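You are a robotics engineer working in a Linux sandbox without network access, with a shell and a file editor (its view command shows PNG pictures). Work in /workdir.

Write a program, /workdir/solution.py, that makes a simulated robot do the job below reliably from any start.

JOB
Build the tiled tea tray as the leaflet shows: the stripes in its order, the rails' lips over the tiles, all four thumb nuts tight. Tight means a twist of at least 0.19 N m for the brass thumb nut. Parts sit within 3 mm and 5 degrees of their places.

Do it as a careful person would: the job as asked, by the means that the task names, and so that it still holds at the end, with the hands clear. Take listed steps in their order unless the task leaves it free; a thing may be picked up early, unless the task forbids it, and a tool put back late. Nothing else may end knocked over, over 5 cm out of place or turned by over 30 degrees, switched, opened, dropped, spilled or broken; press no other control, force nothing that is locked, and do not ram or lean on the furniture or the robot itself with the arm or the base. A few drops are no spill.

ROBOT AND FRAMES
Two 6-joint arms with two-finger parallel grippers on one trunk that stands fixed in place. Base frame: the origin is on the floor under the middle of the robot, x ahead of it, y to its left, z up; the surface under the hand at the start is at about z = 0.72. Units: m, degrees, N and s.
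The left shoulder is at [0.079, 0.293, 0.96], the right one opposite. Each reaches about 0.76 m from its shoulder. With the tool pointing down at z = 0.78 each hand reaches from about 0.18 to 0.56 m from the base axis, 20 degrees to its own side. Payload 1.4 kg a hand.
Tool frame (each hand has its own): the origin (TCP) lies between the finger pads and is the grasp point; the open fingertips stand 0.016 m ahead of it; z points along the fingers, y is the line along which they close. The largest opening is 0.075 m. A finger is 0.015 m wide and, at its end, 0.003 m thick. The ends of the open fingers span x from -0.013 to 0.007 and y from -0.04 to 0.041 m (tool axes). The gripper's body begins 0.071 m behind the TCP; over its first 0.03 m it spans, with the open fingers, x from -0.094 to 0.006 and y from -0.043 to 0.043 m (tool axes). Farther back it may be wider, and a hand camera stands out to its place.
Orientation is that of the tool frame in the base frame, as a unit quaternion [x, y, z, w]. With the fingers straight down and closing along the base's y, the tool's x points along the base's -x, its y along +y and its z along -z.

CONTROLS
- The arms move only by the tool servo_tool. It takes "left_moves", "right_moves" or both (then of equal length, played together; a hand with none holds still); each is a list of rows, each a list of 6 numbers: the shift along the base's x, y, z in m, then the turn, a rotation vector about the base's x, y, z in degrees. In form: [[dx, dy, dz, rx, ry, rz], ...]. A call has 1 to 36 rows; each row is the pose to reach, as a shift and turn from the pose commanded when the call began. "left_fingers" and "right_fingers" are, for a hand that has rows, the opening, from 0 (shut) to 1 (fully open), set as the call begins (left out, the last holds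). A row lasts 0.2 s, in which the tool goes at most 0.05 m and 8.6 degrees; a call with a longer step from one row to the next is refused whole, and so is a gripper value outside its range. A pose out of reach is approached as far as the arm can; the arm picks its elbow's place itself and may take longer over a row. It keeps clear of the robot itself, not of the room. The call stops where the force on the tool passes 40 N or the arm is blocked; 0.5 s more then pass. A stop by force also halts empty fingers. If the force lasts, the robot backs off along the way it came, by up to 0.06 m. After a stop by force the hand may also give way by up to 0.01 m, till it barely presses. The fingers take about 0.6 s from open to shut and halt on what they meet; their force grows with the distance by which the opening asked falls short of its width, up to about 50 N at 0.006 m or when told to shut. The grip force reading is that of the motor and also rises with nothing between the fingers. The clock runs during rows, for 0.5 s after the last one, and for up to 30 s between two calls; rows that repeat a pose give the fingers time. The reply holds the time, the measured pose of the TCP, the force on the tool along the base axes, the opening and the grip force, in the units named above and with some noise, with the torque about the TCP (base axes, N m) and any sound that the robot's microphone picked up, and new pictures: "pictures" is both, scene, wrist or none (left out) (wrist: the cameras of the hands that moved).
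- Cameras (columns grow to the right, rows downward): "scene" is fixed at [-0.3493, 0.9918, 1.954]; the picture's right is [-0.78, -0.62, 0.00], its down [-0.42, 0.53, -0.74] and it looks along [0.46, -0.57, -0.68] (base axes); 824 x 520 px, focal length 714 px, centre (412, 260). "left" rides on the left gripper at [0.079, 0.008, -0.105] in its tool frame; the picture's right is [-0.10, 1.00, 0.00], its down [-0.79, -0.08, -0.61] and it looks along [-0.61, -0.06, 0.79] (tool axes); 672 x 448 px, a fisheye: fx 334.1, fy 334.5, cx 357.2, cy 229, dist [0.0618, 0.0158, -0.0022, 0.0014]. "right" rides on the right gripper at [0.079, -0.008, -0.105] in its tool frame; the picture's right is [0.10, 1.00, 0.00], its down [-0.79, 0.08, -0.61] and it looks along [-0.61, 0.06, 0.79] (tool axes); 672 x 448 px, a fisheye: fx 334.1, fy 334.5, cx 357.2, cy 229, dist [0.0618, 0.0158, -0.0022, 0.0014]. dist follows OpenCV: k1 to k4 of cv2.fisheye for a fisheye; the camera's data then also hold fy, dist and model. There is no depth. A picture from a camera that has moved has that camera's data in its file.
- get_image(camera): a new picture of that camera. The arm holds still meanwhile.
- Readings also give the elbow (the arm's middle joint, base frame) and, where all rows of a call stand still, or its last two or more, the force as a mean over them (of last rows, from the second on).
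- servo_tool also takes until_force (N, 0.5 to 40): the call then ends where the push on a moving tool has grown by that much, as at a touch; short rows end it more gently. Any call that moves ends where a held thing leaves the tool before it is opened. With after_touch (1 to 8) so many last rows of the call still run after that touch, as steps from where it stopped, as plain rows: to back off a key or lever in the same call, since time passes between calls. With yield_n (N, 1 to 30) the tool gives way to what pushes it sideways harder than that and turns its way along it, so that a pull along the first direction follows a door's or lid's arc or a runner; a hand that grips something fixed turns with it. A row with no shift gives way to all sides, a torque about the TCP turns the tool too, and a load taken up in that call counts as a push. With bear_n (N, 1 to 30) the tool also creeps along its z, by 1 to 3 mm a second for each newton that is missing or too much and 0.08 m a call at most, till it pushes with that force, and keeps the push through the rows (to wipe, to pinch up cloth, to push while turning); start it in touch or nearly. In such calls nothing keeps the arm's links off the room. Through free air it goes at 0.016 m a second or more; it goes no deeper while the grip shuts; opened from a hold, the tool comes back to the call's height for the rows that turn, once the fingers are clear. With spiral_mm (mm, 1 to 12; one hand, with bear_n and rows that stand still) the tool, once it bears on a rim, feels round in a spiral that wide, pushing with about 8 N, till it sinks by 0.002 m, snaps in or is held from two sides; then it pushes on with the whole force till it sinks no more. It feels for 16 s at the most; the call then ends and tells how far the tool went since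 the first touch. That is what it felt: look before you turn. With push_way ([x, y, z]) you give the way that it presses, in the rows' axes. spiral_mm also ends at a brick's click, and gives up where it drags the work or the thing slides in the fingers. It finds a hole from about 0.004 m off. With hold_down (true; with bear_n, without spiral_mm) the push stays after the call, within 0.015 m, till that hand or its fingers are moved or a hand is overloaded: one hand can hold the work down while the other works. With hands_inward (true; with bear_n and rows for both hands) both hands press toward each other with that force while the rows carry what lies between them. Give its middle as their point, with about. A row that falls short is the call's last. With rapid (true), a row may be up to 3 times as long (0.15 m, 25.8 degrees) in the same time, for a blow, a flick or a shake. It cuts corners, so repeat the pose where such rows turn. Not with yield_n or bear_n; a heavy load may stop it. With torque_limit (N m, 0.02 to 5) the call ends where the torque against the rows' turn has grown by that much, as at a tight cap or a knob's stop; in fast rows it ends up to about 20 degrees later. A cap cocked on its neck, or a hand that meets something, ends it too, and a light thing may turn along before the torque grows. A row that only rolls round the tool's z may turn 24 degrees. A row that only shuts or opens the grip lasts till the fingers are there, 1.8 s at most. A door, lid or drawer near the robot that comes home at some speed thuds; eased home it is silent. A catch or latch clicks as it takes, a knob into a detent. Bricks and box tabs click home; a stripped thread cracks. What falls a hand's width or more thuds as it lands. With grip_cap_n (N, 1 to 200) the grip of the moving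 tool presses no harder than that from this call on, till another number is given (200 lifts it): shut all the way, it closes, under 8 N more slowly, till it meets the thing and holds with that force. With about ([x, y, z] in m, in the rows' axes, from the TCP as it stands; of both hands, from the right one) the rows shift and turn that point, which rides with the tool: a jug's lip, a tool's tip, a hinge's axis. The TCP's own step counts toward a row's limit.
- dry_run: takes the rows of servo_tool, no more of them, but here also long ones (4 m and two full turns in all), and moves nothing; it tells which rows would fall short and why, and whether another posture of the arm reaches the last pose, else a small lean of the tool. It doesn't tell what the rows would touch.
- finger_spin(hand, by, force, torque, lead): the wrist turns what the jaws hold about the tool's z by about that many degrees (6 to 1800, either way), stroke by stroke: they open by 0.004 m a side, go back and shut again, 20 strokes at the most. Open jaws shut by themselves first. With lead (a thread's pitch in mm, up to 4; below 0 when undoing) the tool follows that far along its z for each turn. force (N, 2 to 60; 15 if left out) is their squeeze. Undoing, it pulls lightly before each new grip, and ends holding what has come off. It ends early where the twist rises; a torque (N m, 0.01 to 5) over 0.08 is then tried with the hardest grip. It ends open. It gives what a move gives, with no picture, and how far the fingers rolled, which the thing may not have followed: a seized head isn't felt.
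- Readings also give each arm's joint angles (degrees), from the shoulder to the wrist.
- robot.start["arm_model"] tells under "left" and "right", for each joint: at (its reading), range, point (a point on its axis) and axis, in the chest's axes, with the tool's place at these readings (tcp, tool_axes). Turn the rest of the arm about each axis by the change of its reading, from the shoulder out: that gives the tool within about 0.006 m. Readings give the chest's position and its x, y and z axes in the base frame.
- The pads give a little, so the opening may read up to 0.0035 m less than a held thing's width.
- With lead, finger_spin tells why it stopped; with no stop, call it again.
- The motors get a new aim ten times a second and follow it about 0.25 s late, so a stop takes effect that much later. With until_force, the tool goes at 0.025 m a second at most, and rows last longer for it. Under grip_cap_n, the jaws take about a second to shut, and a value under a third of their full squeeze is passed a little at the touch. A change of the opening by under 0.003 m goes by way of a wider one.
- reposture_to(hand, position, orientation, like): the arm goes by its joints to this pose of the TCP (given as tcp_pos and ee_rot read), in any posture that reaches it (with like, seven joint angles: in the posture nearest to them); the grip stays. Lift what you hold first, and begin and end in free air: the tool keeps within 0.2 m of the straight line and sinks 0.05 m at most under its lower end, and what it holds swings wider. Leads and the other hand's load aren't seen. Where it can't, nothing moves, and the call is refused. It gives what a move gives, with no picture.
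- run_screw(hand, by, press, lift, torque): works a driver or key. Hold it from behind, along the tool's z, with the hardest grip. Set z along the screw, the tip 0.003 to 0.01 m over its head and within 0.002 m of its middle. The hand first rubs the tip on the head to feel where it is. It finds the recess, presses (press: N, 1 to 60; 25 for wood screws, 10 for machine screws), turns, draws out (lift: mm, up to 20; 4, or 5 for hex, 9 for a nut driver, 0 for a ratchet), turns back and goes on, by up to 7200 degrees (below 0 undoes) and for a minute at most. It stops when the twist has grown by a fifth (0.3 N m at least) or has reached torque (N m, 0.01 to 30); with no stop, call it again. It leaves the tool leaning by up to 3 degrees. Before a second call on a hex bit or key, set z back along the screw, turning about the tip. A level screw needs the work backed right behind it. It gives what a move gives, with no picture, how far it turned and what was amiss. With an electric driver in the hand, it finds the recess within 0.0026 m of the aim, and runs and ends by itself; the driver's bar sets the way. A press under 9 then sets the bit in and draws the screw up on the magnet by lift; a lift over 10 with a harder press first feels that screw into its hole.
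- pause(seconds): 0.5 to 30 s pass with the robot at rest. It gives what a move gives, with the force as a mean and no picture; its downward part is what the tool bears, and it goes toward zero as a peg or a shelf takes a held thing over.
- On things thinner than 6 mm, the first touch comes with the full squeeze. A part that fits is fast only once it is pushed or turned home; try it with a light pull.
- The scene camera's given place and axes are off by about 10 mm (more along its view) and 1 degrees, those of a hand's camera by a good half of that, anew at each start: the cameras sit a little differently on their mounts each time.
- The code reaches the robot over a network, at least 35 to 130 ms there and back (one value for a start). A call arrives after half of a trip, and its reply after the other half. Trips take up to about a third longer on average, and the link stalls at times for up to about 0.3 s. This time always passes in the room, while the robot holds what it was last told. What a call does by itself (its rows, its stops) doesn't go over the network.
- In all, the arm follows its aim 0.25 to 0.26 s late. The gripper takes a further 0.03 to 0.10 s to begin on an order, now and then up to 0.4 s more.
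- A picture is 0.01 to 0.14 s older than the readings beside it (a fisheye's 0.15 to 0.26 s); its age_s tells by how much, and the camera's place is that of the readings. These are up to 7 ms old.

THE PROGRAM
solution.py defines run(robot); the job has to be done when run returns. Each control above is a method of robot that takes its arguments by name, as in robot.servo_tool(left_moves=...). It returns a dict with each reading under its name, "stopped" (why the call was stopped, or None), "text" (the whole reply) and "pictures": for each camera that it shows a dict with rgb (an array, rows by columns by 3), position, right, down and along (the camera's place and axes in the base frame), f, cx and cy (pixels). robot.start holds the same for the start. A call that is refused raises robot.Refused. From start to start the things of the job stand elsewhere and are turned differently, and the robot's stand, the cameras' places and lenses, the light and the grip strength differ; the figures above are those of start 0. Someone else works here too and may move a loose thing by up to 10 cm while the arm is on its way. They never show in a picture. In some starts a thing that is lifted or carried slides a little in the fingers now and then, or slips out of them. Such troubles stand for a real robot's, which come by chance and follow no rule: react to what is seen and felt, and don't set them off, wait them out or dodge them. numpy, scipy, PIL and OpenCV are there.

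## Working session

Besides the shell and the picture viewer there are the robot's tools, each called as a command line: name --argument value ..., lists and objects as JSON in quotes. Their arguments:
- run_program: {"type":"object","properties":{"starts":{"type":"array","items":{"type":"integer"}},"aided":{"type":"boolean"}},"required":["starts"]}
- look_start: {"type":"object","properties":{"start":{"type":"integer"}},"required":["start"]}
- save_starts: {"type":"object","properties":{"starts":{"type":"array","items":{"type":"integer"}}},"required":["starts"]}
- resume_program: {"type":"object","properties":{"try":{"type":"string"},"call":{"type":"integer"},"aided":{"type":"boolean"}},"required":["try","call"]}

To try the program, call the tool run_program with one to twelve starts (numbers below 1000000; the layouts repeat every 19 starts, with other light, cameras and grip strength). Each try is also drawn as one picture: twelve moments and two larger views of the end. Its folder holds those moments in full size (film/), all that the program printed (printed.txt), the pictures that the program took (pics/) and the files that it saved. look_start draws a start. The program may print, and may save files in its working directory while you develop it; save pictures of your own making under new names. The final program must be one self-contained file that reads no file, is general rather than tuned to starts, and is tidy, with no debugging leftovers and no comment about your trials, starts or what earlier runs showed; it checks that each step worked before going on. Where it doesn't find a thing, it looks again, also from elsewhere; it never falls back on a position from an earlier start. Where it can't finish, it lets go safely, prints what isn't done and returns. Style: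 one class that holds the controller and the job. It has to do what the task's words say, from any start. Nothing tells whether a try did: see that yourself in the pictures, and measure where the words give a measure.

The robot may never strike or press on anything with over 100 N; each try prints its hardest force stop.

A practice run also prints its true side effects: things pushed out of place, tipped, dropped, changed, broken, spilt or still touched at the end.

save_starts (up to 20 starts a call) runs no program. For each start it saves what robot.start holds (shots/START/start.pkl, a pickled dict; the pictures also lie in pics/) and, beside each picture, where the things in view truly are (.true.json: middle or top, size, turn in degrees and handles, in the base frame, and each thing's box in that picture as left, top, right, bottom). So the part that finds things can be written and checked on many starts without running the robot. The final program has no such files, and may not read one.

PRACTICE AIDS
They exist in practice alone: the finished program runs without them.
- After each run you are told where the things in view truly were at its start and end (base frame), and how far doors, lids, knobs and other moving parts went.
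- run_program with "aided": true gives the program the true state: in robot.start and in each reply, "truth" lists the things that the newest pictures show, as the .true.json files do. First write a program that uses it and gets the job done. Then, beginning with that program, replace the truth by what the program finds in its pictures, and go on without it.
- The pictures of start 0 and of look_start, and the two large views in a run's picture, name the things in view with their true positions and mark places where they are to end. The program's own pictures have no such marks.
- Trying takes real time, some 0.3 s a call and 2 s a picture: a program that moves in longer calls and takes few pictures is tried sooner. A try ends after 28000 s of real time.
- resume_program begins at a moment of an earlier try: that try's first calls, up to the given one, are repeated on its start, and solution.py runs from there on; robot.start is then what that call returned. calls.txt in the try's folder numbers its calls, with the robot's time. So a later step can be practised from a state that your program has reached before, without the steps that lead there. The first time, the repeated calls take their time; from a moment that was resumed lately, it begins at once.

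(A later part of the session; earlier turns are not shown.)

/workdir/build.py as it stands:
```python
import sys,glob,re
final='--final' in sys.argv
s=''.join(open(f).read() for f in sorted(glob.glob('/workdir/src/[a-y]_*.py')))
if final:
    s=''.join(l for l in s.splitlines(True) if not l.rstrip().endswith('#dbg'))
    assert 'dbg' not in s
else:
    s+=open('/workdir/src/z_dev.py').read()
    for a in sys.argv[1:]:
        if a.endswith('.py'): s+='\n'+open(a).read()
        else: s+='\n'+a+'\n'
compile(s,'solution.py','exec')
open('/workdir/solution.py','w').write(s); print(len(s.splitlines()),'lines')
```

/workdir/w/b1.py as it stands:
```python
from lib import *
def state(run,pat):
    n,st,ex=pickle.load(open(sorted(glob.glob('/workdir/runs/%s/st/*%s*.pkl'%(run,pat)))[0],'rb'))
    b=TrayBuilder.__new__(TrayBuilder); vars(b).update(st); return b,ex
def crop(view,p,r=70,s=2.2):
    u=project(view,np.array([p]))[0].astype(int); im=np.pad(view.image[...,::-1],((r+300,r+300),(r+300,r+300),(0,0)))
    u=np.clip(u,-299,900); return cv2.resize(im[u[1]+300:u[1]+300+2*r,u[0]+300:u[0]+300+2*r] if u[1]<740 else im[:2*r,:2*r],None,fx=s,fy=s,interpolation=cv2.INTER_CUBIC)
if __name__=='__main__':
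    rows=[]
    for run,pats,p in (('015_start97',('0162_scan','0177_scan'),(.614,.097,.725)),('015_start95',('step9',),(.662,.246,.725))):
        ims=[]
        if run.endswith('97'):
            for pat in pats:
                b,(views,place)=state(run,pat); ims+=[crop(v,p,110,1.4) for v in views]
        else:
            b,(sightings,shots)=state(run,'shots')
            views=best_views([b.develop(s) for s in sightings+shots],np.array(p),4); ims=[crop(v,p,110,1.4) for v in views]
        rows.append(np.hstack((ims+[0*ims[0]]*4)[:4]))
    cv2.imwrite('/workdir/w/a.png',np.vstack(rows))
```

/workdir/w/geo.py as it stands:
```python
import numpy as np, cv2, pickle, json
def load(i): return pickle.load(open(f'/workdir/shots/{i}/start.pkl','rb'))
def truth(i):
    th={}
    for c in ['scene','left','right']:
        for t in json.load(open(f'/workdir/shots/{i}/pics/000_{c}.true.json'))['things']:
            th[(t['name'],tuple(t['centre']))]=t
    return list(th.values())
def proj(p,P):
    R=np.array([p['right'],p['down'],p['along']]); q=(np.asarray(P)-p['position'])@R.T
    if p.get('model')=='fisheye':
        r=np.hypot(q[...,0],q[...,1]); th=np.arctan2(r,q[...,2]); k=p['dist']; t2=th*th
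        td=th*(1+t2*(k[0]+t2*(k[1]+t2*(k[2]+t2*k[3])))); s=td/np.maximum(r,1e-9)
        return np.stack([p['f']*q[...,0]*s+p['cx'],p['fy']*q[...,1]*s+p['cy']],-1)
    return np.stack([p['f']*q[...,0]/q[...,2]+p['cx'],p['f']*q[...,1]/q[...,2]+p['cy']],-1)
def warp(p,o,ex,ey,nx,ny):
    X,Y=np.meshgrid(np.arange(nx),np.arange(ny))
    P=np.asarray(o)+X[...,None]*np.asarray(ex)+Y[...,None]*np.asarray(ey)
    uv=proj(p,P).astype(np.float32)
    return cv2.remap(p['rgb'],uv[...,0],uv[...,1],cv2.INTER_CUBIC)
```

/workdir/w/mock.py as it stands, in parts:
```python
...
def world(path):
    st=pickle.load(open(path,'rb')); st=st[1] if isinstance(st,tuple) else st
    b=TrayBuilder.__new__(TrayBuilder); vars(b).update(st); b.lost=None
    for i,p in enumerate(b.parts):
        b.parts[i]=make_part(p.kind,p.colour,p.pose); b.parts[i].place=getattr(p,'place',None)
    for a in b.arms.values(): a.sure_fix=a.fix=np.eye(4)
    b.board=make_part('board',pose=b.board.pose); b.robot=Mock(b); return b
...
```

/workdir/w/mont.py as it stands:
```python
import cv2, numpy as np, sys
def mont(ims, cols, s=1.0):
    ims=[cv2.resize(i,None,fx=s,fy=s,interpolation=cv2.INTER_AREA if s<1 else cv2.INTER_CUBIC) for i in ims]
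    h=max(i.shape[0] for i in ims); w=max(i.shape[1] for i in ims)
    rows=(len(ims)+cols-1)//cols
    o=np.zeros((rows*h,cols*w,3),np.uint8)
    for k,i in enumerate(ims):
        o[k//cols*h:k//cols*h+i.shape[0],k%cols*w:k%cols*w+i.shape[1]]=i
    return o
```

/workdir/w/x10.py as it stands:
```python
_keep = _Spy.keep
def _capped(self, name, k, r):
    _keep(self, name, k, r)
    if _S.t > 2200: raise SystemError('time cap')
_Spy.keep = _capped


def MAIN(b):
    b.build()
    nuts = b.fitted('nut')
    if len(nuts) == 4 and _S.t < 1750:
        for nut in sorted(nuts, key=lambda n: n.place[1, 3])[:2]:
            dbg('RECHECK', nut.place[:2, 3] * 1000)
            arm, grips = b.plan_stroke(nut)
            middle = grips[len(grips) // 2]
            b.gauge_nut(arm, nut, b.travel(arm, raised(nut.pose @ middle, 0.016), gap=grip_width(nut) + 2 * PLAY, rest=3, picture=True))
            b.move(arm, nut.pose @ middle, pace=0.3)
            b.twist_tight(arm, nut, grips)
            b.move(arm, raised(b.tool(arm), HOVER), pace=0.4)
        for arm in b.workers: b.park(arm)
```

```bash
cd /workdir; cat src/e_search.py
```

```text
# ---------------------------------------------------------------- finding things on the table

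PLAN_STEP, CLUTTER_HEIGHT = 0.002, 0.085


def plan_view(views, origin, half, z=TABLE + 0.014, step=PLAN_STEP):
    """The log colours of a level square round the origin's pose, blended from the views."""
    grid = apply(flat_pose(*origin[:2, 3], z, yaw_of(origin)), ground_grid(-np.array(half), half, 0.0, step))
    total, weights = np.zeros(grid.shape, np.float32), np.zeros(grid.shape[:2], np.float32)
    for view in views:
        pixels, sight = project(view, grid), view.pose[:3, 3] - grid
        weight = sample(view.clear, pixels, True) * (sight[..., 2] / (sight * sight).sum(-1)) ** 4
        total += weight[..., None] * log_colour(balanced(view, sample(view.image, pixels)))
        weights += weight
    return Record(colour=total / np.maximum(weights, 1e-9)[..., None], seen=weights > 0, grid=grid)


def turned(plan, image, angle):
    """The image turned so that the direction at that angle runs along its rows; also a function
    from a place in it to the point on the table."""
    rows, columns = image.shape[:2]
    c, s = np.cos(angle), np.sin(angle)
    size = np.array([abs(c) * rows + abs(s) * columns, abs(s) * rows + abs(c) * columns]).astype(int)
    matrix = np.array([[s, c], [c, -s]])
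    matrix = np.c_[matrix, np.array([columns, rows]) / 2 - matrix @ size / 2]
    image = cv2.warpAffine(image, matrix, tuple(size.tolist()), flags=cv2.INTER_LINEAR | cv2.WARP_INVERSE_MAP)
    corner = plan.grid[0, 0]
    axes = np.array([plan.grid[0, 1] - corner, plan.grid[1, 0] - corner])
    return image, lambda row, column: corner + np.stack([column, row, np.ones_like(row)], -1) @ matrix.T @ axes


def peaks_of(score, floor, count):
    rows, columns = np.nonzero((score > floor) & (score >= cv2.dilate(score, np.ones((7, 7)))))
    order = np.argsort(-score[rows, columns])[:count]
    return rows[order], columns[order]


def find_board(views, origin, half):
    """The board's rough pose, its front toward the robot, or None."""
    step = 0.006
    plan = plan_view(views, origin, half, TABLE + FRAME_TOP, step)
    walnut = np.minimum(1.5 * walnut_in(plan.colour), 1) * plan.seen
    wood = likeness(plan.colour, (0, 0, 0), (0.6, 0.06, 0.12)) * plan.seen
    best, pose = 0.4, None
    for angle in np.arange(0, np.pi, 4 * DEG):
        image, place = turned(plan, np.dstack([walnut, 0.3 * wood - walnut]).astype(np.float32), angle)
        inner, outer = cv2.blur(image, (55, 31)), cv2.blur(image[..., 1], (63, 39))
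        score = inner[..., 0] + (outer * 63 * 39 - inner[..., 1] * 55 * 31) / (63 * 39 - 55 * 31)
        if score.max() > best:
            best, middle = score.max(), place(*np.unravel_index(score.argmax(), score.shape))
            pose = flat_pose(*middle[:2], TABLE, angle + yaw_of(origin))
    if pose is not None and pose[:2, 1] @ pose[:2, 3] < 0:
        pose = pose @ about(2, np.pi)
    return pose


def block(kind, pose, boxes):
    return Record(kind=kind, pose=pose, boxes=np.array(boxes))


def find_mats(plan):
    """The green mats, as things with a pose and a box."""
    green = (likeness(plan.colour, COLOURS['mat'], (0.6, 0.07, 0.12)) > 0.3).astype(np.uint8) * plan.seen
    green = cv2.morphologyEx(green, cv2.MORPH_OPEN, np.ones((2, 2)))
    count, labels = cv2.connectedComponents(cv2.dilate(green, np.ones((19, 19))))
    mats = []
    for label in range(1, count):
        points = plan.grid[(labels == label) & (green > 0)][:, :2]
        if len(points) * PLAN_STEP ** 2 > 0.01:
            middle, size, angle = cv2.minAreaRect(points.astype(np.float32))
            mats.append(block('mat', flat_pose(*middle, TABLE, angle * DEG),
                              [box(size[0] / 2 - MM, size[1] / 2 - MM, 0, MAT_HEIGHT)]))
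    return mats


def find_clutter(plan, board, things):
    """Whatever else stands beside or behind the kit, as rows of boxes."""
    bare = likeness(cv2.blur(plan.colour, (3, 3)), (-0.1, 0, -0.03), (0.9, 0.05, 0.055)) > 0.25
    local = apply(inverse(board.pose), plan.grid)
    other = ~bare & plan.seen & (local[..., 1] > -0.07)
    other &= (ground_height(plan.grid.reshape(-1, 3), things, 0.006) == TABLE).reshape(other.shape)
    other = (cv2.blur(other.astype(np.float32), (7, 7)) > 0.5).astype(np.uint8)
    other = cv2.morphologyEx(other, cv2.MORPH_OPEN, np.ones((19, 19)), borderValue=0)
    count, labels = cv2.connectedComponents(other)
    clutter = []
    for label in range(1, count):
        u, v = local[labels == label][:, :2].T
        bands = np.floor((v - v.min()) / 0.01)
        if len(u) * PLAN_STEP ** 2 > 0.004:
            clutter.append(block('clutter', board.pose, [
                [(u[bands == k].min(), v[bands == k].min(), 0), (u[bands == k].max(), v[bands == k].max(), CLUTTER_HEIGHT)]
                for k in np.unique(bands)]))
    return clutter


def find_strips(plan, shapes):
    """Guesses at where strips of each (length, width) lie, as rows of score, x, y, yaw and colour.
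    A strip needs a step of colour along both sides and at both ends."""
    scale = np.float32([1, 4, 2.5])
    image = plan.colour * scale
    heading = np.arctan2(*(plan.grid[1, 0] - plan.grid[0, 0])[1::-1])
    guesses = {shape: [np.zeros((0, 7))] for shape in shapes}
    for angle in np.arange(0, np.pi, 3 * DEG) if shapes else ():
        colour, place = turned(plan, image, angle)
        streaks, bands = cv2.blur(colour, (31, 1))[:, ::2], cv2.blur(colour, (2, 5))[:, ::2]
        sides = ((np.roll(streaks, 1, 0) - np.roll(streaks, -1, 0)) ** 2) @ np.ones(3, np.float32)
        ends = ((np.roll(bands, 1, 1) - np.roll(bands, -1, 1)) ** 2) @ np.ones(3, np.float32)
        sides, ends = (np.log(0.05 + g / (g + 0.008)) for g in (sides, cv2.dilate(ends, np.ones((1, 2)))))
        for length, width in shapes:
            end, piece = round(length / 4 / PLAN_STEP), round((length / 2 - 0.035) / 2 / PLAN_STEP)
            low, high = int(width / 2 / PLAN_STEP), round(width / PLAN_STEP) - int(width / 2 / PLAN_STEP)
            loose = (sides + cv2.dilate(sides, np.ones((3, 1)))) / 2
            pair = np.roll(loose, low, 0) + np.roll(loose, -high, 0)
            score = pair + sum(np.roll(term, way * shift, 1)
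                               for term, shift in ((pair, piece), (ends, end)) for way in (-1, 1))
            rows, columns = peaks_of(score, -6.5, 60)
            spots = np.clip(columns[:, None] + np.linspace(-piece, piece, 5).astype(int), 0, score.shape[1] - 1)
            inside = np.median(streaks[rows[:, None], spots], 1) / scale
            guesses[length, width].append(np.c_[score[rows, columns], place(rows, 2 * columns)[:, :2],
                                                np.full(len(rows), heading + angle), inside])
    return {shape: np.vstack(rows) for shape, rows in guesses.items()}


def find_beige(plan):
    """Rows of x, y and yaw, best first, where a strip of a wide tile's size is yellower and brighter than
    all round it.  Little else tells a beige tile from the table's wood."""
    glow = np.clip(0.05 + 0.3 * plan.colour[..., 0] - plan.colour[..., 2], 0, 0.2) * plan.seen
    glow *= likeness(plan.colour, COLOURS['beige'], (0.9, 0.1, 1))
    heading, guesses = np.arctan2(*(plan.grid[1, 0] - plan.grid[0, 0])[1::-1]), []
    for angle in np.arange(0, np.pi, 3 * DEG):
        image, place = turned(plan, glow.astype(np.float32), angle)
        sides, ends = cv2.blur(image, (65, 3)), cv2.blur(image, (5, 13))
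        around = np.array([np.roll(band, way * shift, axis)
                           for band, shift, axis in ((sides, 11, 0), (ends, 40, 1)) for way in (-1, 1)])
        score = cv2.blur(image, (69, 15)) - (around.max(0) + around.mean(0)) / 2
        rows, columns = peaks_of(score, 0.01, 8)
        guesses.append(np.c_[score[rows, columns], place(rows, columns)[:, :2], np.full(len(rows), heading + angle)])
    guesses = np.vstack(guesses)
    return guesses[np.argsort(-guesses[:, 0]), 1:]


def find_discs(plan):
    """Places, best first, where a brass patch of a nut's size lies."""
    brass = likeness(plan.colour, COLOURS['brass'], (0.9, 0.3, 0.45)) * np.clip(-plan.colour[..., 2] / 0.4, 0, 1)
    brass = (brass * plan.seen).astype(np.float32)
    score = cv2.GaussianBlur(brass, (0, 0), 3) - cv2.GaussianBlur(brass, (0, 0), 9)
    return plan.grid[peaks_of(score, 0.12, 30)][:, :2]


def ground_height(points, things, margin=0.0):
    """The height of what lies under each point; the things count as wider by the margin."""
    heights = np.full(len(points), TABLE)
    if not len(points):
        return heights
    middle = points[:, :2].mean(0)
    radius = norm(points[:, :2] - middle).max() + 2 * margin
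    for thing in things:
        if norm(thing.pose[:2, 3] - middle) > radius + norm(np.abs(thing.boxes).max((0, 1))):
            continue
        local = apply(inverse(thing.pose), points)
        for low, high in thing.boxes:
            over = ((local[:, :2] > low[:2] - margin) & (local[:, :2] < high[:2] + margin)).all(1)
            if over.any():
                local[:, 2] = high[2]
                heights = np.where(over, np.maximum(heights, apply(thing.pose, local)[:, 2]), heights)
    return heights


def resting_pose(part, x, y, yaw, things, margin=0.0, rolls=False):
    """How the part lies there: on the two places that carry it, on both sides of its middle.
    If it rolls, it also leans sideways as far as that lowers it."""
    pose = flat_pose(x, y, TABLE, yaw)
    if part.kind == 'nut':
        return flat_pose(x, y, ground_height(pose[None, :3, 3], things, margin)[0], yaw)
    along = np.linspace(-0.49, 0.49, 40) * part.size[0]
    across = (np.linspace(-0.46, 0.46, 9) if rolls else np.array([-0.3, 0.3])) * part.size[1]
    spots = np.stack(np.broadcast_arrays(along, across[:, None], 0.0), -1).reshape(-1, 3)
    ground, poses = ground_height(apply(pose, spots), things, margin).reshape(len(across), 40), []
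    for roll in np.arange(-36, 37, 4) * DEG if rolls else (0,):
        heights = (ground - across[:, None] * np.tan(roll)).max(0)
        slopes = (heights[20:] - heights[:20, None]) / (along[20:] - along[:20, None])
        middles = heights[20:] - slopes * along[20:]
        pair = np.unravel_index(middles.argmax(), middles.shape)
        poses.append(flat_pose(x, y, middles[pair], yaw) @ about(1, -np.arctan(slopes[pair])) @ about(0, roll))
    return min(poses, key=lambda pose: pose[2, 3])


def settle_part(part, things):
    """Takes the scatter out of a part's height and tilt, if it lies level on the things."""
    rest = resting_pose(part, *part.pose[:2, 3], yaw_of(part.pose), things, -0.002)
    step = difference(rest, part.pose)
    if rest[2, 2] > 0.9999 and abs(step[2]) < 0.003 and norm(step[3:]) < max(3 * DEG, 0.003 / part.size[0]):
        part.pose = rest


def part_freedom(part):
    """How a part may differ from its pose; one that lies level stays so."""
    if part.kind == 'nut' and part.place is not None:
        return freedom_of(0.3, 0.3, 1.5, 0, 0, 0)
    play, tilted = part.play, part.pose[2, 2] < 1 - 1e-9
    turn = 0 if part.kind == 'nut' else 0.06 * play / part.size[0]
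    return freedom_of(play, play, 0.5 * tilted, 0.6 * tilted, 0.3 * tilted, turn, axes=part.pose)


def colours_at(view, spots, parts):
    """Log colours of those spots that the view shows and the parts do not hide."""
    pixels = project(view, spots)
    shown = (sample(view.clear, pixels, True) > 0) & ~hidden(spots, view.pose[:3, 3], parts)
    return log_colour(balanced(view, sample(view.image, pixels)))[shown]


def top_colours(views, part, others):
    """Log colours of the part's top, one row for each spot and view."""
    spots = ground_grid(-0.4 * part.size, 0.41 * part.size, part.size[2], 0.006)[:, :3].reshape(-1, 3)
    return np.vstack([np.zeros((0, 3))] + [colours_at(view, apply(part.pose, spots), [part, *others]) for view in views])


def yellower(views, part):
    """By how much the part's top is yellower than the bare wood round it, if there is any."""
    ring, steps = ground_grid(-part.size / 2 - 0.016, part.size / 2 + 0.017, 0.0, 0.003).reshape(-1, 3), []
    ring = ring[(np.abs(ring[:, :2]) > part.size[:2] / 2 + 0.005).any(1)]
    for view in views:
        top, around = top_colours([view], part, []), colours_at(view, apply(part.pose, ring), [part])
        wood = around[likeness(around, (-0.05, 0, 0), (0.25, 0.05, 0.09)) > 0.3]
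        if len(top) > 20 and len(wood) > 20:
            steps.append(np.median(wood[:, 2]) - np.median(top[:, 2]))
    return np.mean(steps or [np.inf])


def colour_name(colours, names):
    """The name that fits the colours best.  Glare only adds blue, so the yellower spots count."""
    if not len(colours):
        return None
    typical = np.r_[np.median(colours[:, :2], 0), np.percentile(colours[:, 2], 25)]
    return max(names, key=lambda name: likeness(typical, COLOURS[name], (0.6, 0.09, 0.14)))


def clearness(views, part, others):
    """From 0 to 1: how clearly the part shows in the views where it is thought to lie."""
    groups = support(views, part, others)
    if 0 not in groups or groups[0][1] < 8:
        return 0.0
    if part.kind == 'nut':
        return groups[0][0]
    ends = [share for group, (share, count) in groups.items() if group > 0 and count >= 3]
    return float(np.sqrt(groups[0][0] * np.mean(ends or [0.3])))


def shift_to_edges(views, part, others, freedom, reach, pivot=None):
    edges = [edge for edge in (measure(view, part, others, reach) for view in views) if edge]
    if edges:
        pivot = part.pose[:3, 3] if pivot is None else pivot
        part.pose = nudged(part.pose, search_step(edges, pivot, freedom, reach), pivot)


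def brass_window(view, centre):
    """Lines of sight round a point, each with its vote from -1 to 1 for brass."""
    sight, steps = unit(centre - view.pose[:3, 3]), np.arange(-0.021, 0.0211, 0.0014)
    right = unit(np.cross(view.pose[:3, 1], sight))
    offsets = (steps[:, None, None] * np.cross(sight, right) + steps[:, None] * right).reshape(-1, 3)
    pixels = project(view, centre + offsets)
    colour = log_colour(balanced(view, sample(view.image, pixels)))
    votes = np.clip((-colour[:, 2] - colour[:, 1] / 2 - 0.5) / 0.15, -1, 1)
    votes *= sample(view.clear, pixels, True) * (colour[:, 0] > -2.3) * (colour[:, 0] < 0.4)
    return Record(centre=centre, offsets=np.float32(offsets), votes=votes,
                  rays=np.float32(unit(centre + offsets - view.pose[:3, 3])))


def meets_nut(window, middles, axes, margin=0.0):
    """For each nut, given by the middle of its rim and its axis: which of the window's lines meet it."""
    points, rays, middles, axes = window.offsets, window.rays, np.float32(middles - window.centre), np.float32(axes)
    height, climb = axes @ points.T - (axes * middles).sum(1)[:, None], axes @ rays.T + 1e-7
    a, b = 1.000001 - climb ** 2, (points * rays).sum(1) - middles @ rays.T - height * climb
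    c = (points ** 2).sum(1) - 2 * middles @ points.T + (middles ** 2).sum(1)[:, None] - height ** 2
    met = False
    for radius, low, high in ((NUT_RADIUS, -NUT_RIM / 2, NUT_RIM / 2), (NUT_BOSS, -NUT_MIDDLE, 0)):
        ends = (low - margin - height) / climb, (high + margin - height) / climb
        nearest = np.clip(-b / a, np.minimum(*ends), np.maximum(*ends))
        met = met | (c + nearest * (2 * b + a * nearest) < (radius + margin) ** 2)
    return met


def nut_depth(upness):
    """How far a nut reaches below the middle of its rim, by the upward part of its axis."""
    slant = np.sqrt(np.maximum(1 - upness ** 2, 0))
    return np.maximum(NUT_RADIUS * slant + NUT_RIM / 2 * np.abs(upness), NUT_BOSS * slant + NUT_MIDDLE * upness)


def nut_merit(views, windows, nut, others):
    """From 0 to 1: how well the nut's rim and hole lie on edges, and its shape on the brass."""
    middle, axis, fits = apply(nut.pose, [NUT_MIDDLE * UP]), nut.pose[None, :3, 2], []
    for window in windows:
        core, body, hull = (meets_nut(window, middle, axis, margin)[0] for margin in (-0.003, 0, 0.003))
        fits.append((window.votes[body & ~core].sum() - window.votes[hull & ~body].sum()) / max((hull & ~core).sum(), 1))
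    groups = support(views, nut, others)
    rim, hole = (groups.get(group, groups.get(0, (0, 0)))[0] for group in (0, 1))
    return (0.15 + 0.55 * rim + 0.3 * hole) * np.clip(np.mean(fits) + 0.15, 0, 1.05)


def leaning_poses(windows, ground):
    """Poses in which a nut that leans any way on that ground best covers the brass."""
    poses = []
    for heading in np.arange(5) * 72 * DEG:
        def nuts(guesses):
            tilts = 55 * DEG * about(2, heading)[:2, 0] + 22 * DEG * guesses[:, 2:]
            axes = np.c_[unit(tilts) * np.sin(norm(tilts))[:, None], np.cos(norm(tilts))]
            return np.c_[windows[0].centre[:2] + 0.003 * guesses[:, :2], ground + nut_depth(axes[:, 2])], axes

        def score(guesses, _):
            votes = np.mean([meets_nut(window, *nuts(guesses)) @ window.votes for window in windows], 0)
            return votes - 1.5 * (guesses ** 2).sum(1)

        (middle,), (axis,) = nuts(best_guess(score, 4, 60)[None])
        poses.append(rigid(middle - NUT_MIDDLE * axis, unit(np.cross(UP, axis)) * np.arccos(axis[2])))
    return poses


def fit_nut(views, nut, under, others, spread, reach):
    """Fits a loose nut, which may stand upright, lean on an edge or lie on its rim.  Returns its merit."""
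    x, y, _ = middle = apply(nut.pose, NUT_MIDDLE * UP)
    windows, tries = [brass_window(view, middle) for view in views], []
    if not any((window.votes > 0).sum() > 60 for window in windows):
        return 0.0
    around = ground_height(middle + ground_grid((-0.012, -0.012), (0.013, 0.013), 0.0, 0.004).reshape(-1, 3), under)
    grounds = sorted(set(np.round(np.sort(around)[[6, 24, 42]], 3)))
    for ground in grounds:
        nut.pose = flat_pose(x, y, ground, 0)
        shift_to_edges(views, nut, others, freedom_of(spread, spread, 0.4, 0, 0, 0), reach)
        polish(views, [nut], [movable(nut, freedom_of(2, 2, 0.5, 0, 0, 0))], others, (1.5, 1.1))
        tries.append((nut_merit(views, windows, nut, others), nut.pose))
    if max(merit for merit, _ in tries) < 0.72:
        for nut.pose in [pose for ground in grounds for pose in leaning_poses(windows[:3], ground)]:
            freedom = freedom_of(1, 1, 0.7, 5, 5, 0, axes=nut.pose)
            polish(views, [nut], [movable(nut, freedom, apply(nut.pose, NUT_MIDDLE * UP))], others, (2, 1.3))
            tries.append((nut_merit(views, windows, nut, others) - 0.05 - (nut.pose[2, 2] > np.cos(15 * DEG)), nut.pose))
    merit, nut.pose = max(tries, key=lambda attempt: attempt[0])
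    return merit


def fit_loose(views, part, under, others, spread=4.0, reach=9):
    """Fits a part that lies about where its pose says, on those things.  Returns how clearly it shows."""
    def fit(pose, spread):
        part.pose, turn = pose, 0.07 * spread / part.size[0]
        shift_to_edges(views, part, others, freedom_of(spread, spread * 0.7, 0.4, 0, 0, turn, axes=pose), reach)
        shift_to_edges(views, part, others, freedom_of(2 * spread, 0, 0, 0, 0, 0, axes=part.pose), 2 * reach)
        freedom = freedom_of(2, 2, 0.5, 1.5 + 4 * (abs(pose[2, 1]) > 0.1), 0.4, 1, axes=part.pose)
        polish(views, [part], [movable(part, freedom)], others, (1.5, 1.1))
        return clearness(views, part, others), part.pose

    if part.kind == 'nut':
        return fit_nut(views, part, under, others, spread, reach)
    tries = [fit(part.pose, spread)]
    if part.place is None:
        if part.kind == 'rail':
            tries.append(fit(part.pose @ flat_pose(0, 0.005, 0, np.pi), spread / 2))
        found, tried = part.pose, [part.pose]
        for margin, rolls in itertools.product((0.005, -0.005, 0.0), (False, True)):
            pose = resting_pose(part, *found[:2, 3], yaw_of(found), under, margin, rolls)
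            if all(np.abs(pose - other)[2] @ (*part.size[:2] / 2, 0, 1) > 0.0012 for other in tried):
                tried.append(pose)
                merit, pose = fit(pose, spread / 2)
                tries.append((merit - 0.05 * rolls, pose))
    merit, part.pose = max(tries, key=lambda attempt: attempt[0])
    return merit


def best_views(views, point, count=4):
    """The views that show the point best."""
    def merit(view):
        around = point + np.array([(0.04, 0, 0), (-0.04, 0, 0), (0, 0.04, 0), (0, -0.04, 0), (0, 0, 0)])
        sight = view.pose[:3, 3] - point
        return sample(view.clear, project(view, around), True).mean() ** 2 * sight[2] / (sight @ sight)

    return [view for view in sorted(views, key=merit, reverse=True)[:count] if merit(view) > 0]


def overlap(part, other):
    """The share of the part's middle line that lies within the other part."""
    line = np.linspace(-0.45, 0.45, 15)[:, None] * (part.size[0], 0, 0) + (0, 0, part.size[2] / 2)
    local = apply(inverse(other.pose) @ part.pose, line) - (0, 0, other.size[2] / 2)
    return (np.abs(local) < other.size / 2 + (0, 0.002, 0.001)).all(1).mean()


def distinct(places, count):
    """The first so many of the rows (x, y, yaw) that are not much like an earlier one."""
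    chosen = []
    while len(places) and len(chosen) < count:
        chosen.append(places[0])
        step = places - places[0]
        places = places[(norm(step[:, :2]) > 0.015) | (np.abs(wrap(step[:, 2], np.pi)) > 12 * DEG)]
    return chosen


def guess_places(plan, wanted, known):
    """For each wanted (kind, colour), the likeliest places apart from the known parts: (name, x, y, yaw)."""
    sizes = {name: tuple(make_part(*name).size[:2]) for name in sorted(set(wanted), key=KIT.index)}
    strips = find_strips(plan, {size for name, size in sizes.items() if name[0] != 'nut'})
    loose, guesses = [part for part in known if part.kind != 'board' and part.place is None], []
    for name, size in sizes.items():
        if name[0] == 'nut':
            lists = [np.array([(x, y, 0) for x, y in find_discs(plan)]).reshape(-1, 3)]
        else:
            spread = (0.6, 0.25, 0.5) if name[0] == 'bar' else (0.6, 0.08, 0.17)
            like = likeness(strips[size][:, 4:], COLOURS[name[1] or 'walnut'], spread)
            order = np.argsort(-strips[size][:, 0] - np.log(like + 1e-9))
            lists = [strips[size][order[like[order] > 0.1], 1:4]] + ([find_beige(plan)] if name[1] == 'beige' else [])
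        for places in lists:
            places = distinct(places[ground_height(places * (1, 1, 0), loose) == TABLE],
                              5 + 2 * wanted.count(name) + 6 * (len(sizes) < 3))
            guesses += [(rank, name, *place) for rank, place in enumerate(places)]
    return [guess[1:] for guess in sorted(guesses, key=lambda guess: guess[0])]


def fit_guess(views, name, x, y, yaw, known, mats):
    """The part of that shape that lies about there, with the colour that it shows, or None.
    One that seems to lie squarely on its like must show more clearly, as the edges may be the lower one's."""
    part, views = make_part(*name), best_views(views, np.array([x, y, TABLE + 0.01]))
    part.pose = resting_pose(part, x, y, yaw, mats + known) @ rigid((0, -0.0025 * (part.kind == 'rail'), 0))
    merit = fit_loose(views, part, mats + known, known)
    if merit < 0.4:
        return None
    if part.kind == 'nut':
        part.merit = merit
        return part
    own = [colour for colour in WIDTHS if WIDTHS[colour] == part.size[1]] if part.kind == 'tile' else ['walnut']
    colour = colour_name(top_colours(views, part, known), own + ['mat', 'walnut', 'beige'])
    if colour not in own or colour == 'beige' and part.pose[2, 3] < TABLE + 0.003 and yellower(views, part) < 0.015:
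        return None
    part = make_part(part.kind, colour if part.kind == 'tile' else None, part.pose)
    sunk = Record(size=part.size, pose=raised(part.pose, -part.size[2]))
    part.merit = merit - 0.2 * any(overlap(sunk, other) > 0.5 for other in known
                                   if (other.kind, other.colour) == (part.kind, part.colour))
    return part if part.merit > 0.4 else None


def doubtful(part):
    return part.merit < (0.57 if part.colour == 'beige' else 0.48)


def find_parts(views, plan, wanted, known, mats, hints=()):
    """Finds as many as it can of the wanted (kind, colour) pairs, apart from the known parts."""
    found = []
    for name, x, y, yaw in [*hints, *guess_places(plan, wanted, known)]:
        sure = [part for part in found if part.merit > 0.62]
        guess = make_part(*name)
        guess.pose = resting_pose(guess, x, y, yaw, mats + known)
        if (sum((part.kind, part.colour) == name for part in sure) < wanted.count(name) + (name[0] == 'bar')
                and all(overlap(guess, part) < 0.3 or part.size[0] < guess.size[0] for part in sure)):
            found += filter(None, [fit_guess(views, name, x, y, yaw, known, mats)])
    chosen, wanted = [], list(wanted)
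    for part in sorted(found, key=lambda part: -part.merit - 0.5 * (part.kind == 'rail')):
        if (part.kind, part.colour) in wanted and all(overlap(part, other) < 0.3 for other in chosen + known):
            wanted.remove((part.kind, part.colour))
            chosen.append(part)
    return chosen


def align_views(views, board, parts):
    """Fits the views and the parts to one another.  Returns each view's information matrix."""
    freedom = freedom_of(5, 5, 5, 1, 1, 1)
    free = [movable(view, freedom) for view in views]
    for view in views:
        edges = [edge for edge in (measure(view, part, [], 9) for part in (board, *parts)) if edge]
        if edges:
            pivot = np.vstack([edge.points for edge in edges]).mean(0)
            view.pose = nudged(view.pose, -search_step(edges, pivot, freedom_of(3, 3, 2, 0.4, 0.4, 0.4), 9), pivot)
    free += [movable(part, freedom_of(4, 4, 0.4, 0.5, 0.3, 1.5, axes=part.pose)) for part in parts]
    information, scale = polish(views, [board, *parts], free, widths=(3, 2, 1.3)), np.linalg.inv(freedom)
    return [scale.T @ information[k:k + 6, k:k + 6] @ scale for k in range(0, 6 * len(views), 6)]


def find_moved(views, board, load):
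    """The motion of a board that has been moved with its load, or None."""
    shape, origin, best = tuple(board.size[:2]), board.pose, (0.45, None)
    guesses = find_strips(plan_view(views, origin, (0.3, 0.24), TABLE + FRAME_TOP), [shape])[shape]
    for _, x, y, yaw in guesses[np.argsort(-guesses[:, 0])[:12], :4]:
        motion = flat_pose(x, y, TABLE, yaw_of(origin) + wrap(yaw - yaw_of(origin), np.pi)) @ inverse(origin)
        view = Record(**dict(vars(views[0]), pose=inverse(motion) @ views[0].pose))
        share = register(view, load, load, freedom_of(6, 6, 1, 0.2, 0.2, 2), origin[:3, 3], 14) or 0.0
        if share > best[0]:
            moved = views[0].pose @ inverse(view.pose) @ origin
            best = share, flat_pose(*moved[:2, 3], TABLE, yaw_of(moved)) @ inverse(origin)
    return best[1]


def seated_freedom(part):
    return freedom_of(1.5, 1, 1, 1 if part.kind == 'tile' else 0.3, 0.14 / part.size[0], 0.5, axes=part.pose)


def fit_seated(views, part, others):
    """Fits a part that should lie flat but may ride on something with a side or an end.
    Returns how clearly it shows."""
    start, tries = part.pose, []
    lifts = [(0, 0, 0)] + [(0, way, 0.004) for way in (-1, 1)] + [(1, way, 0.009) for way in (-1, 1) if part.kind == 'tile']
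    for axis, way, lift in lifts:
        low = -way * part.size[axis] / 2 * np.eye(3)[axis]
        turn = np.cross(-unit(low), UP) * np.arcsin(lift / part.size[axis])
        part.pose = start @ nudged(np.eye(4), np.r_[0, 0, 0, turn], low)
        shift_to_edges(views, part, others, seated_freedom(part) * (1.5 if lift else 0.7), 9)
        polish(views, [part], [movable(part, seated_freedom(part))], others, (1.5, 1.1))
        tries.append((clearness(views, part, others) - 0.03 * (lift > 0), part.pose))
        if tries[0][0] > 0.7:
            break
    merit, part.pose = max(tries, key=lambda attempt: attempt[0])
    return merit


def highest_side(part):
    """The middle of that lower edge of the part which lies highest."""
    middles = apply(part.pose, np.array([(1, 0, 0), (-1, 0, 0), (0, 1, 0), (0, -1, 0)]) * part.size / 2)
    return middles[middles[:, 2].argmax()]
```

```bash
cd /workdir; cat w/lib.py; ls w/*.pkl; sed -i 's/b.lost=None$/b.lost=None; b.ghosts=[]/' w/mock.py; python build.py w/x10.py; cd w; export OMP_NUM_THREADS=1; (timeout 550 python mock.py world5.pkl > m5.txt 2>&1 &) ; timeout 550 python mock.py world0.pkl > m0.txt 2>&1; sleep 5; grep -v -e line_up -e PECK -e 'NUT ' -e down m0.txt | cut -c1-170 | tail -70; tail -3 m5.txt
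```

```text
import sys,glob,pickle,json,time,os
sys.path.insert(0,'/workdir/w')
_src=''.join(open(_f).read() for _f in sorted(glob.glob('/workdir/src/[a-z]_*.py'))); open('/tmp/all%d.py'%os.getuid(),'w').write(_src)
exec(compile(_src,'/tmp/all%d.py'%os.getuid(),'exec'))
from mont import mont
from geo import load, truth
np.set_printoptions(suppress=True,precision=2,linewidth=190)
def show_rgb(view,gain=150):
    return (255*np.clip(balanced(view,view.image)[...,::-1]*np.array([.72,1,1.18])*gain/255,0,1)**.75).astype(np.uint8)
def draw(view,parts,scale=1,others=(),gain=150,mask=True):
    im=show_rgb(view,gain)
    if mask:
        cs,_=cv2.findContours(view.clear,cv2.RETR_LIST,cv2.CHAIN_APPROX_NONE); cv2.drawContours(im,cs,-1,(255,120,0),1)
    im=cv2.resize(im,None,fx=scale,fy=scale,interpolation=cv2.INTER_CUBIC)
    for p in parts:
        e=measure(view,p,[q for q in (*parts,*others) if q is not p],3)
        if e is None: continue
        w,_=agreement(e,1.3)
        for u,k in zip(project(view,e.points),w):
            cv2.circle(im,tuple(np.round(((u+.5)*scale-.5)*16).astype(int).tolist()),int(14+5*scale),(0,255,0) if k>.35 else (0,0,255),-1,cv2.LINE_AA,4)
    return im
def plan_rgb(plan,gain=150):
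    c=plan.colour; g=c[...,0]; b=(c[...,2]+g)  # log channels
    M=np.array([[0, 1, 0], [1, -1.7, 0.7], [0, -1, 1]])
    rgb=np.exp(c@np.linalg.inv(M).T)*plan.seen[...,None]
    return np.ascontiguousarray((255*np.clip(rgb[...,::-1]*np.array([.72,1,1.18])*gain/255,0,1)**.75).astype(np.uint8).transpose(1,0,2)[::-1])
def tpose(t):
    "true pose of a truth entry as a part"
    n=t['name']; c=t['centre']; a=t['yaw']*DEG; z=t['foot_top_z'][0]
    if 'board' in n: return make_part('board',pose=flat_pose(c[0],c[1],z,a))
    if 'tile' in n: return make_part('tile',n.split()[1],flat_pose(c[0],c[1],c[2]-.005,a+np.pi/2))
    if 'rail' in n: return make_part('rail',pose=flat_pose(c[0],c[1],z,a)@rigid((0,-.0025,0)))
    if 'bar' in n: return make_part('bar',pose=flat_pose(c[0],c[1],z,a+np.pi/2))
def rundir(r): return r if '/' in r else '/workdir/runs/'+r
def replies(r,want=None):
    "call number -> (name, args, reply); pictures decoded only for the wanted calls"
    out={}; f=open(rundir(r)+'/replies.pkl','rb')
    while True:
        try: n,name,k,rep=pickle.load(f)
        except (EOFError,pickle.UnpicklingError): break
        if want is not None and n not in want: rep['pictures']={}
        for p in rep['pictures'].values(): p['rgb']=cv2.imdecode(p['rgb'],1)
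        out[n]=(name,k,rep)
    return out
def state(path):
    n,st,extra=pickle.load(open(path,'rb'))
    b=TrayBuilder.__new__(TrayBuilder); vars(b).update(st); _S.calls=n
    return b,extra
def states(r,name): return sorted(glob.glob(rundir(r)+'/st/*_%s.pkl'%name))
S=_S
w/V.pkl
w/V2.pkl
w/V3.pkl
w/cam_009_start51.pkl
w/fing.pkl
w/reg.pkl
w/sv.pkl
w/world0.pkl
w/world1.pkl
w/world10.pkl
w/world11.pkl
w/world12.pkl
w/world13.pkl
w/world15.pkl
w/world16.pkl
w/world17.pkl
w/world2.pkl
w/world3.pkl
w/world4.pkl
w/world5.pkl
w/world7.pkl
w/world8.pkl
w/world9.pkl
2592 lines
 276  811.6 scan [351.1 18.4 720.0] found missing [('tile', 'beige')]
 279  822.4 scan [340.1 -391.5 720.0] found missing [('tile', 'beige')]
 281  830.0 scan [620.6 -162.2 720.0] found missing [('tile', 'beige')]
 283  838.0 scan [620.2 -362.2 720.0] found missing [('tile', 'beige')]
 285  846.0 scan [459.9 -501.8 720.0] found missing [('tile', 'beige')]
 287  853.0 scan [480.2 -341.9 720.0] found missing [('tile', 'beige')]
 289  860.2 scan [350.7 -141.6 720.0] found missing [('tile', 'beige')]
 289  860.2 TROUBLE a tile is not to be found
 294  874.4 scan [341.6 268.5 720.0] found missing [('tile', 'beige')]
 296  882.2 scan [621.1 37.8 720.0] found missing [('tile', 'beige')]
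 298  889.0 scan [621.6 237.8 720.0] found missing [('tile', 'beige')]
 300  895.8 scan [461.9 378.2 720.0] found missing [('tile', 'beige')]
 302  903.6 scan [481.5 218.1 720.0] found missing [('tile', 'beige')]
 304  911.8 scan [351.1 18.4 720.0] found missing [('tile', 'beige')]
 307  922.6 scan [340.1 -391.5 720.0] found missing [('tile', 'beige')]
 309  930.2 scan [620.6 -162.2 720.0] found missing [('tile', 'beige')]
 311  938.2 scan [620.2 -362.2 720.0] found missing [('tile', 'beige')]
 313  946.2 scan [459.9 -501.8 720.0] found missing [('tile', 'beige')]
 315  953.2 scan [480.2 -341.9 720.0] found missing [('tile', 'beige')]
 317  960.4 scan [350.7 -141.6 720.0] found missing [('tile', 'beige')]
 317  960.4 TROUBLE a tile is not to be found
 322  974.6 scan [341.6 268.5 720.0] found missing [('tile', 'beige')]
 324  982.4 scan [621.1 37.8 720.0] found missing [('tile', 'beige')]
 326  989.2 scan [621.6 237.8 720.0] found missing [('tile', 'beige')]
 328  996.0 scan [461.9 378.2 720.0] found missing [('tile', 'beige')]
 330 1003.8 scan [481.5 218.1 720.0] found missing [('tile', 'beige')]
 332 1012.0 scan [351.1 18.4 720.0] found missing [('tile', 'beige')]
 335 1022.8 scan [340.1 -391.5 720.0] found missing [('tile', 'beige')]
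 337 1030.4 scan [620.6 -162.2 720.0] found missing [('tile', 'beige')]
 339 1038.4 scan [620.2 -362.2 720.0] found missing [('tile', 'beige')]
 341 1046.4 scan [459.9 -501.8 720.0] found missing [('tile', 'beige')]
 343 1053.4 scan [480.2 -341.9 720.0] found missing [('tile', 'beige')]
 345 1060.6 scan [350.7 -141.6 720.0] found missing [('tile', 'beige')]
 345 1060.6 TROUBLE a tile is not to be found
 350 1074.8 scan [341.6 268.5 720.0] found missing [('tile', 'beige')]
 352 1082.6 scan [621.1 37.8 720.0] found missing [('tile', 'beige')]
 354 1089.4 scan [621.6 237.8 720.0] found missing [('tile', 'beige')]
 356 1096.2 scan [461.9 378.2 720.0] found missing [('tile', 'beige')]
 358 1104.0 scan [481.5 218.1 720.0] found missing [('tile', 'beige')]
 360 1112.2 scan [351.1 18.4 720.0] found missing [('tile', 'beige')]
 363 1123.0 scan [340.1 -391.5 720.0] found missing [('tile', 'beige')]
 365 1130.6 scan [620.6 -162.2 720.0] found missing [('tile', 'beige')]
 367 1138.6 scan [620.2 -362.2 720.0] found missing [('tile', 'beige')]
 369 1146.6 scan [459.9 -501.8 720.0] found missing [('tile', 'beige')]
 371 1153.6 scan [480.2 -341.9 720.0] found missing [('tile', 'beige')]
 373 1160.8 scan [350.7 -141.6 720.0] found missing [('tile', 'beige')]
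 373 1160.8 TROUBLE a tile is not to be found
calls 373 pics 296 sim 1160.800000000001 cpu 166.9023838043213
Traceback (most recent call last):
  File "/workdir/w/mock.py", line 61, in <module>
    try: b.carry_on(eval(sys.argv[2]) if len(sys.argv)>2 else range(1,22))
         ~~~~~~~~~~^^^^^^^^^^^^^^^^^^^^^^^^^^^^^^^^^^^^^^^^^^^^^^^^^^^^^^^
  File "/tmp/all1000.py", line 2507, in _carry_on
    if m: raise m
          ^^^^^^^
  File "/tmp/all1000.py", line 2429, in persist
    step(*arguments)
    ~~~~^^^^^^^^^^^^
  File "/tmp/all1000.py", line 2200, in lay_tile
    arm, place = self.fetch(('tile', STRIPES[index]), stripe_place(index))
                 ~~~~~~~~~~^^^^^^^^^^^^^^^^^^^^^^^^^^^^^^^^^^^^^^^^^^^^^^^
  File "/tmp/all1000.py", line 1963, in fetch
    holding = self.advance(self.choose(*name), place, height)
                           ~~~~~~~~~~~^^^^^^^
  File "/tmp/all1000.py", line 2143, in choose
    self.search((kind, colour))
    ~~~~~~~~~~~^^^^^^^^^^^^^^^^
  File "/tmp/all1000.py", line 2064, in search
    raise RuntimeError(f'a {name[0]} is not to be found')
RuntimeError: a tile is not to be found
 446 1015.2 TWIST idle 0.03 [37.0]
 448 1018.0 NUT 0.80 [0.0 0.0 0.0]
calls 448 pics 232 sim 1018.0000000000028 cpu 71.66674780845642
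```

```bash
cd /workdir/w; cat b2.py b3.py; ls -la ../cache | head -40; grep -e PLAN -e TROUBLE -e RAKE -e STROKE m5.txt | cut -c1-170
```

```text
from lib import *
from b1 import state
for run in sys.argv[1:]:
    b,(sightings,shots)=state(run,'shots')
    b.board=make_part('board',pose=b.board.pose); b.lost=None
    views,plan=b.take_stock(sightings,shots)
    pickle.dump((vars(b),views,plan),open('/workdir/cache/%s.pkl'%run,'wb'))
    print(run,'missing',b.missing(),[(name_of(p),np.round(where(p.pose)).astype(int).tolist(),round(p.merit,2)) for p in b.parts if p.colour=='beige' or p.merit<.6],flush=True)
from lib import *
import lib
def cached(run):
    st,views,plan=pickle.load(open('/workdir/cache/%s.pkl'%run,'rb')); b=TrayBuilder.__new__(TrayBuilder); vars(b).update(st); return b,views,plan
def true_in_model(b,L,name='beige'):
    T=truth(L); B=[t for t in T if 'board' in t['name']][0]
    M=b.board.pose@inverse(flat_pose(*B['centre'][:2],TABLE,B['yaw']*DEG))
    return [M@flat_pose(*t['centre'][:2],t['centre'][2]-.005,(t['yaw']+90)*DEG) for t in T if name in t['name']]
if __name__=='__main__':
  ims=[]
  for run,L in (('014_start76',0),('015_start95',0),('012_start59',2),('014_start78',2),('015_start97',2)):
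    b,views,plan=cached(run)
    P=min(true_in_model(b,L),key=lambda P:P[2,3])
    g=[q for q in guess_places(plan,[('tile','beige')],b.things())]
    near=[i for i,q in enumerate(g) if norm(np.array(q[1:3])-P[:2,3])<.02 and abs(wrap(q[3]-yaw_of(P),np.pi))<.15]
    S_=find_strips(plan,[(.14,.03)])[(.14,.03)]; k=(norm(S_[:,1:3]-P[:2,3])<.02)&(np.abs(wrap(S_[:,3]-yaw_of(P),np.pi))<.15)
    p=make_part('tile','beige',P); vs=best_views(views,P[:3,3]); m=fit_loose(vs,p,b.mats,b.things())
    print(run,where(P),'guess rank',near,'strip',S_[k,0].max() if k.any() else None,'fit',round(m,2),where(p.pose),support(vs,p,b.things()),colour_name(top_colours(vs,p,b.things()),['white','beige','mat','walnut']))
    out=[]
    for v in vs:
        e=measure(v,p,b.things(),3)
        if e is None: continue
        w,_=agreement(e,1.3); u=project(v,np.array([p.pose[:3,3]]))[0].astype(int)
        im=np.pad(draw(v,[p],2,b.things(),mask=False),((400,400),(400,400),(0,0))); out.append(im[2*u[1]+400-110:2*u[1]+400+110,2*u[0]+400-150:2*u[0]+400+150])
    ims.append(np.hstack((out+[0*out[0]]*4)[:4]))
  cv2.imwrite('/workdir/w/a.png',np.vstack(ims))
total 632368
drwxr-xr-x  2 agent agent     4096 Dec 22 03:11 .
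drwxr-xr-x 10 agent agent     4096 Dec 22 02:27 ..
-rw-r--r--  1 agent agent 37593994 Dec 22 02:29 012_start59.pkl
-rw-r--r--  1 agent agent 38795494 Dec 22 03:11 012_start67.pkl
-rw-r--r--  1 agent agent 38794498 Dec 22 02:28 014_start76.pkl
-rw-r--r--  1 agent agent 38787841 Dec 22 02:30 014_start78.pkl
-rw-r--r--  1 agent agent 38789403 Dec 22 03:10 014_start91.pkl
-rw-r--r--  1 agent agent 38797866 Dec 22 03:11 015_start100.pkl
-rw-r--r--  1 agent agent 38798716 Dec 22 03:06 015_start101.pkl
-rw-r--r--  1 agent agent 38798716 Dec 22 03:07 015_start102.pkl
-rw-r--r--  1 agent agent 38799027 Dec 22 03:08 015_start103.pkl
-rw-r--r--  1 agent agent 37593988 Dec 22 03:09 015_start104.pkl
-rw-r--r--  1 agent agent 38791237 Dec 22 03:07 015_start105.pkl
-rw-r--r--  1 agent agent 38798767 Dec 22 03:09 015_start106.pkl
-rw-r--r--  1 agent agent 38798716 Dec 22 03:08 015_start95.pkl
-rw-r--r--  1 agent agent 29158416 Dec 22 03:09 015_start96.pkl
-rw-r--r--  1 agent agent 38798716 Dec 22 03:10 015_start97.pkl
-rw-r--r--  1 agent agent 38798812 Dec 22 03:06 015_start98.pkl
-rw-r--r--  1 agent agent 38798668 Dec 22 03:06 015_start99.pkl
   1    3.0 PLAN tile-white [435.4 302.8 728.0 -0.1] left cost 0.00 off -20.00 rot [0.0 0.0 0.0] spot None
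  13   21.6 PLAN tile-grey [435.8 376.2 728.0 -0.2] left cost 0.02 off -20.00 rot [0.0 0.0 0.0] spot None
  25   41.0 PLAN tile-white [436.0 463.9 728.0 -0.3] left cost 0.05 off -20.00 rot [0.0 0.0 0.0] spot None
  37   60.6 PLAN tile-black [435.3 342.8 728.0 -0.1] left cost 0.02 off -20.00 rot [0.0 0.0 0.0] spot None
  49   80.2 PLAN tile-beige [435.8 416.4 728.0 -0.2] left cost 0.04 off -20.00 rot [0.0 0.0 0.0] spot None
  61  100.8 PLAN tile-black [436.1 505.0 728.0 -0.2] left cost 0.09 off -20.00 rot [0.0 0.0 0.0] spot None
  73  121.4 PLAN tile-white [591.9 335.5 728.0 -0.2] left cost 0.27 off -32.23 rot [0.0 -8.0 0.0] spot None
  85  142.2 PLAN tile-grey [591.6 295.4 728.0 -0.1] left cost 0.22 off -22.23 rot [0.0 -8.0 0.0] spot None
  97  163.4 PLAN tile-beige [591.9 382.8 728.0 -0.0] left cost 0.30 off -32.23 rot [0.0 -8.0 0.0] spot None
 109  185.2 PLAN tile-grey [592.8 504.0 728.0 0.0] left cost 0.82 off -34.41 rot [0.0 -16.0 0.0] spot None
 121  207.4 PLAN tile-white [592.8 463.7 728.0 -0.2] left cost 0.76 off -24.41 rot [0.0 -16.0 0.0] spot None
 132  225.0 RAKE tile-black [731.6 225.1 720.0 -71.9] ease 18.28 [704.5 207.9 720.0 -43.3]
 138  244.0 PLAN tile-black [704.5 207.9 720.0 -43.3] left cost 4.34 off -50.28 rot [0.0 -40.0 0.0] spot [467.7 81.3 740.0 -35.1]
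 146  258.8 PLAN tile-black [467.7 81.3 740.0 -35.1] left cost 0.52 off -42.23 rot [0.0 -8.0 0.0] spot None
 163  299.6 PLAN rail [532.3 -198.1 728.0 -0.9] right cost 0.13 off -105.00 rot [0.0 0.0 0.0] spot [467.7 81.3 740.0 9.9]
 172  320.8 PLAN rail [467.6 81.3 740.0 9.9] left cost 0.52 off -105.00 rot [0.0 0.0 0.0] spot None
 189  365.6 PLAN rail [533.2 -140.2 728.0 -0.8] right cost 1.51 off -129.41 rot [0.0 -16.0 0.0] spot None
 207  419.0 PLAN bar [600.7 -323.2 728.0 -0.9] right cost 0.29 off -32.23 rot [0.0 -8.0 0.0] spot [432.8 84.4 740.0 -95.1]
 216  443.4 PLAN bar [432.8 84.4 740.0 84.9] left cost 0.30 off -20.00 rot [0.0 0.0 0.0] spot None
 233  487.0 PLAN bar [601.5 -261.3 728.0 -0.9] right cost 0.28 off -32.23 rot [0.0 -8.0 0.0] spot None
 249  524.6 PLAN nut [336.7 -229.3 720.0 0.4] right cost 0.16 off -2.23 rot [0.0 -8.0 0.0] spot [428.4 34.6 740.0 -95.1]
 258  546.4 PLAN nut [428.4 34.6 740.0 24.9] left cost 0.00 off 0.00 rot [0.0 0.0 0.0] spot None
 268  562.6 STROKE left 15 17
 304  662.2 PLAN nut [388.2 -424.3 720.0 0.4] right cost 0.16 off -2.23 rot [0.0 -8.0 0.0] spot [428.4 34.6 740.0 -95.1]
 313  685.0 PLAN nut [428.4 34.6 740.0 54.9] left cost 0.32 off -2.23 rot [0.0 -8.0 0.0] spot None
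 323  702.4 STROKE left 15 17
 359  804.2 PLAN nut [461.5 -259.4 728.0 0.4] right cost 0.00 off 0.00 rot [0.0 0.0 0.0] spot None
 369  820.4 STROKE right 15 17
 404  913.0 PLAN nut [454.7 -435.6 720.0 0.4] right cost 0.64 off -4.41 rot [0.0 -16.0 0.0] spot None
 414  930.0 STROKE right 15 17
```

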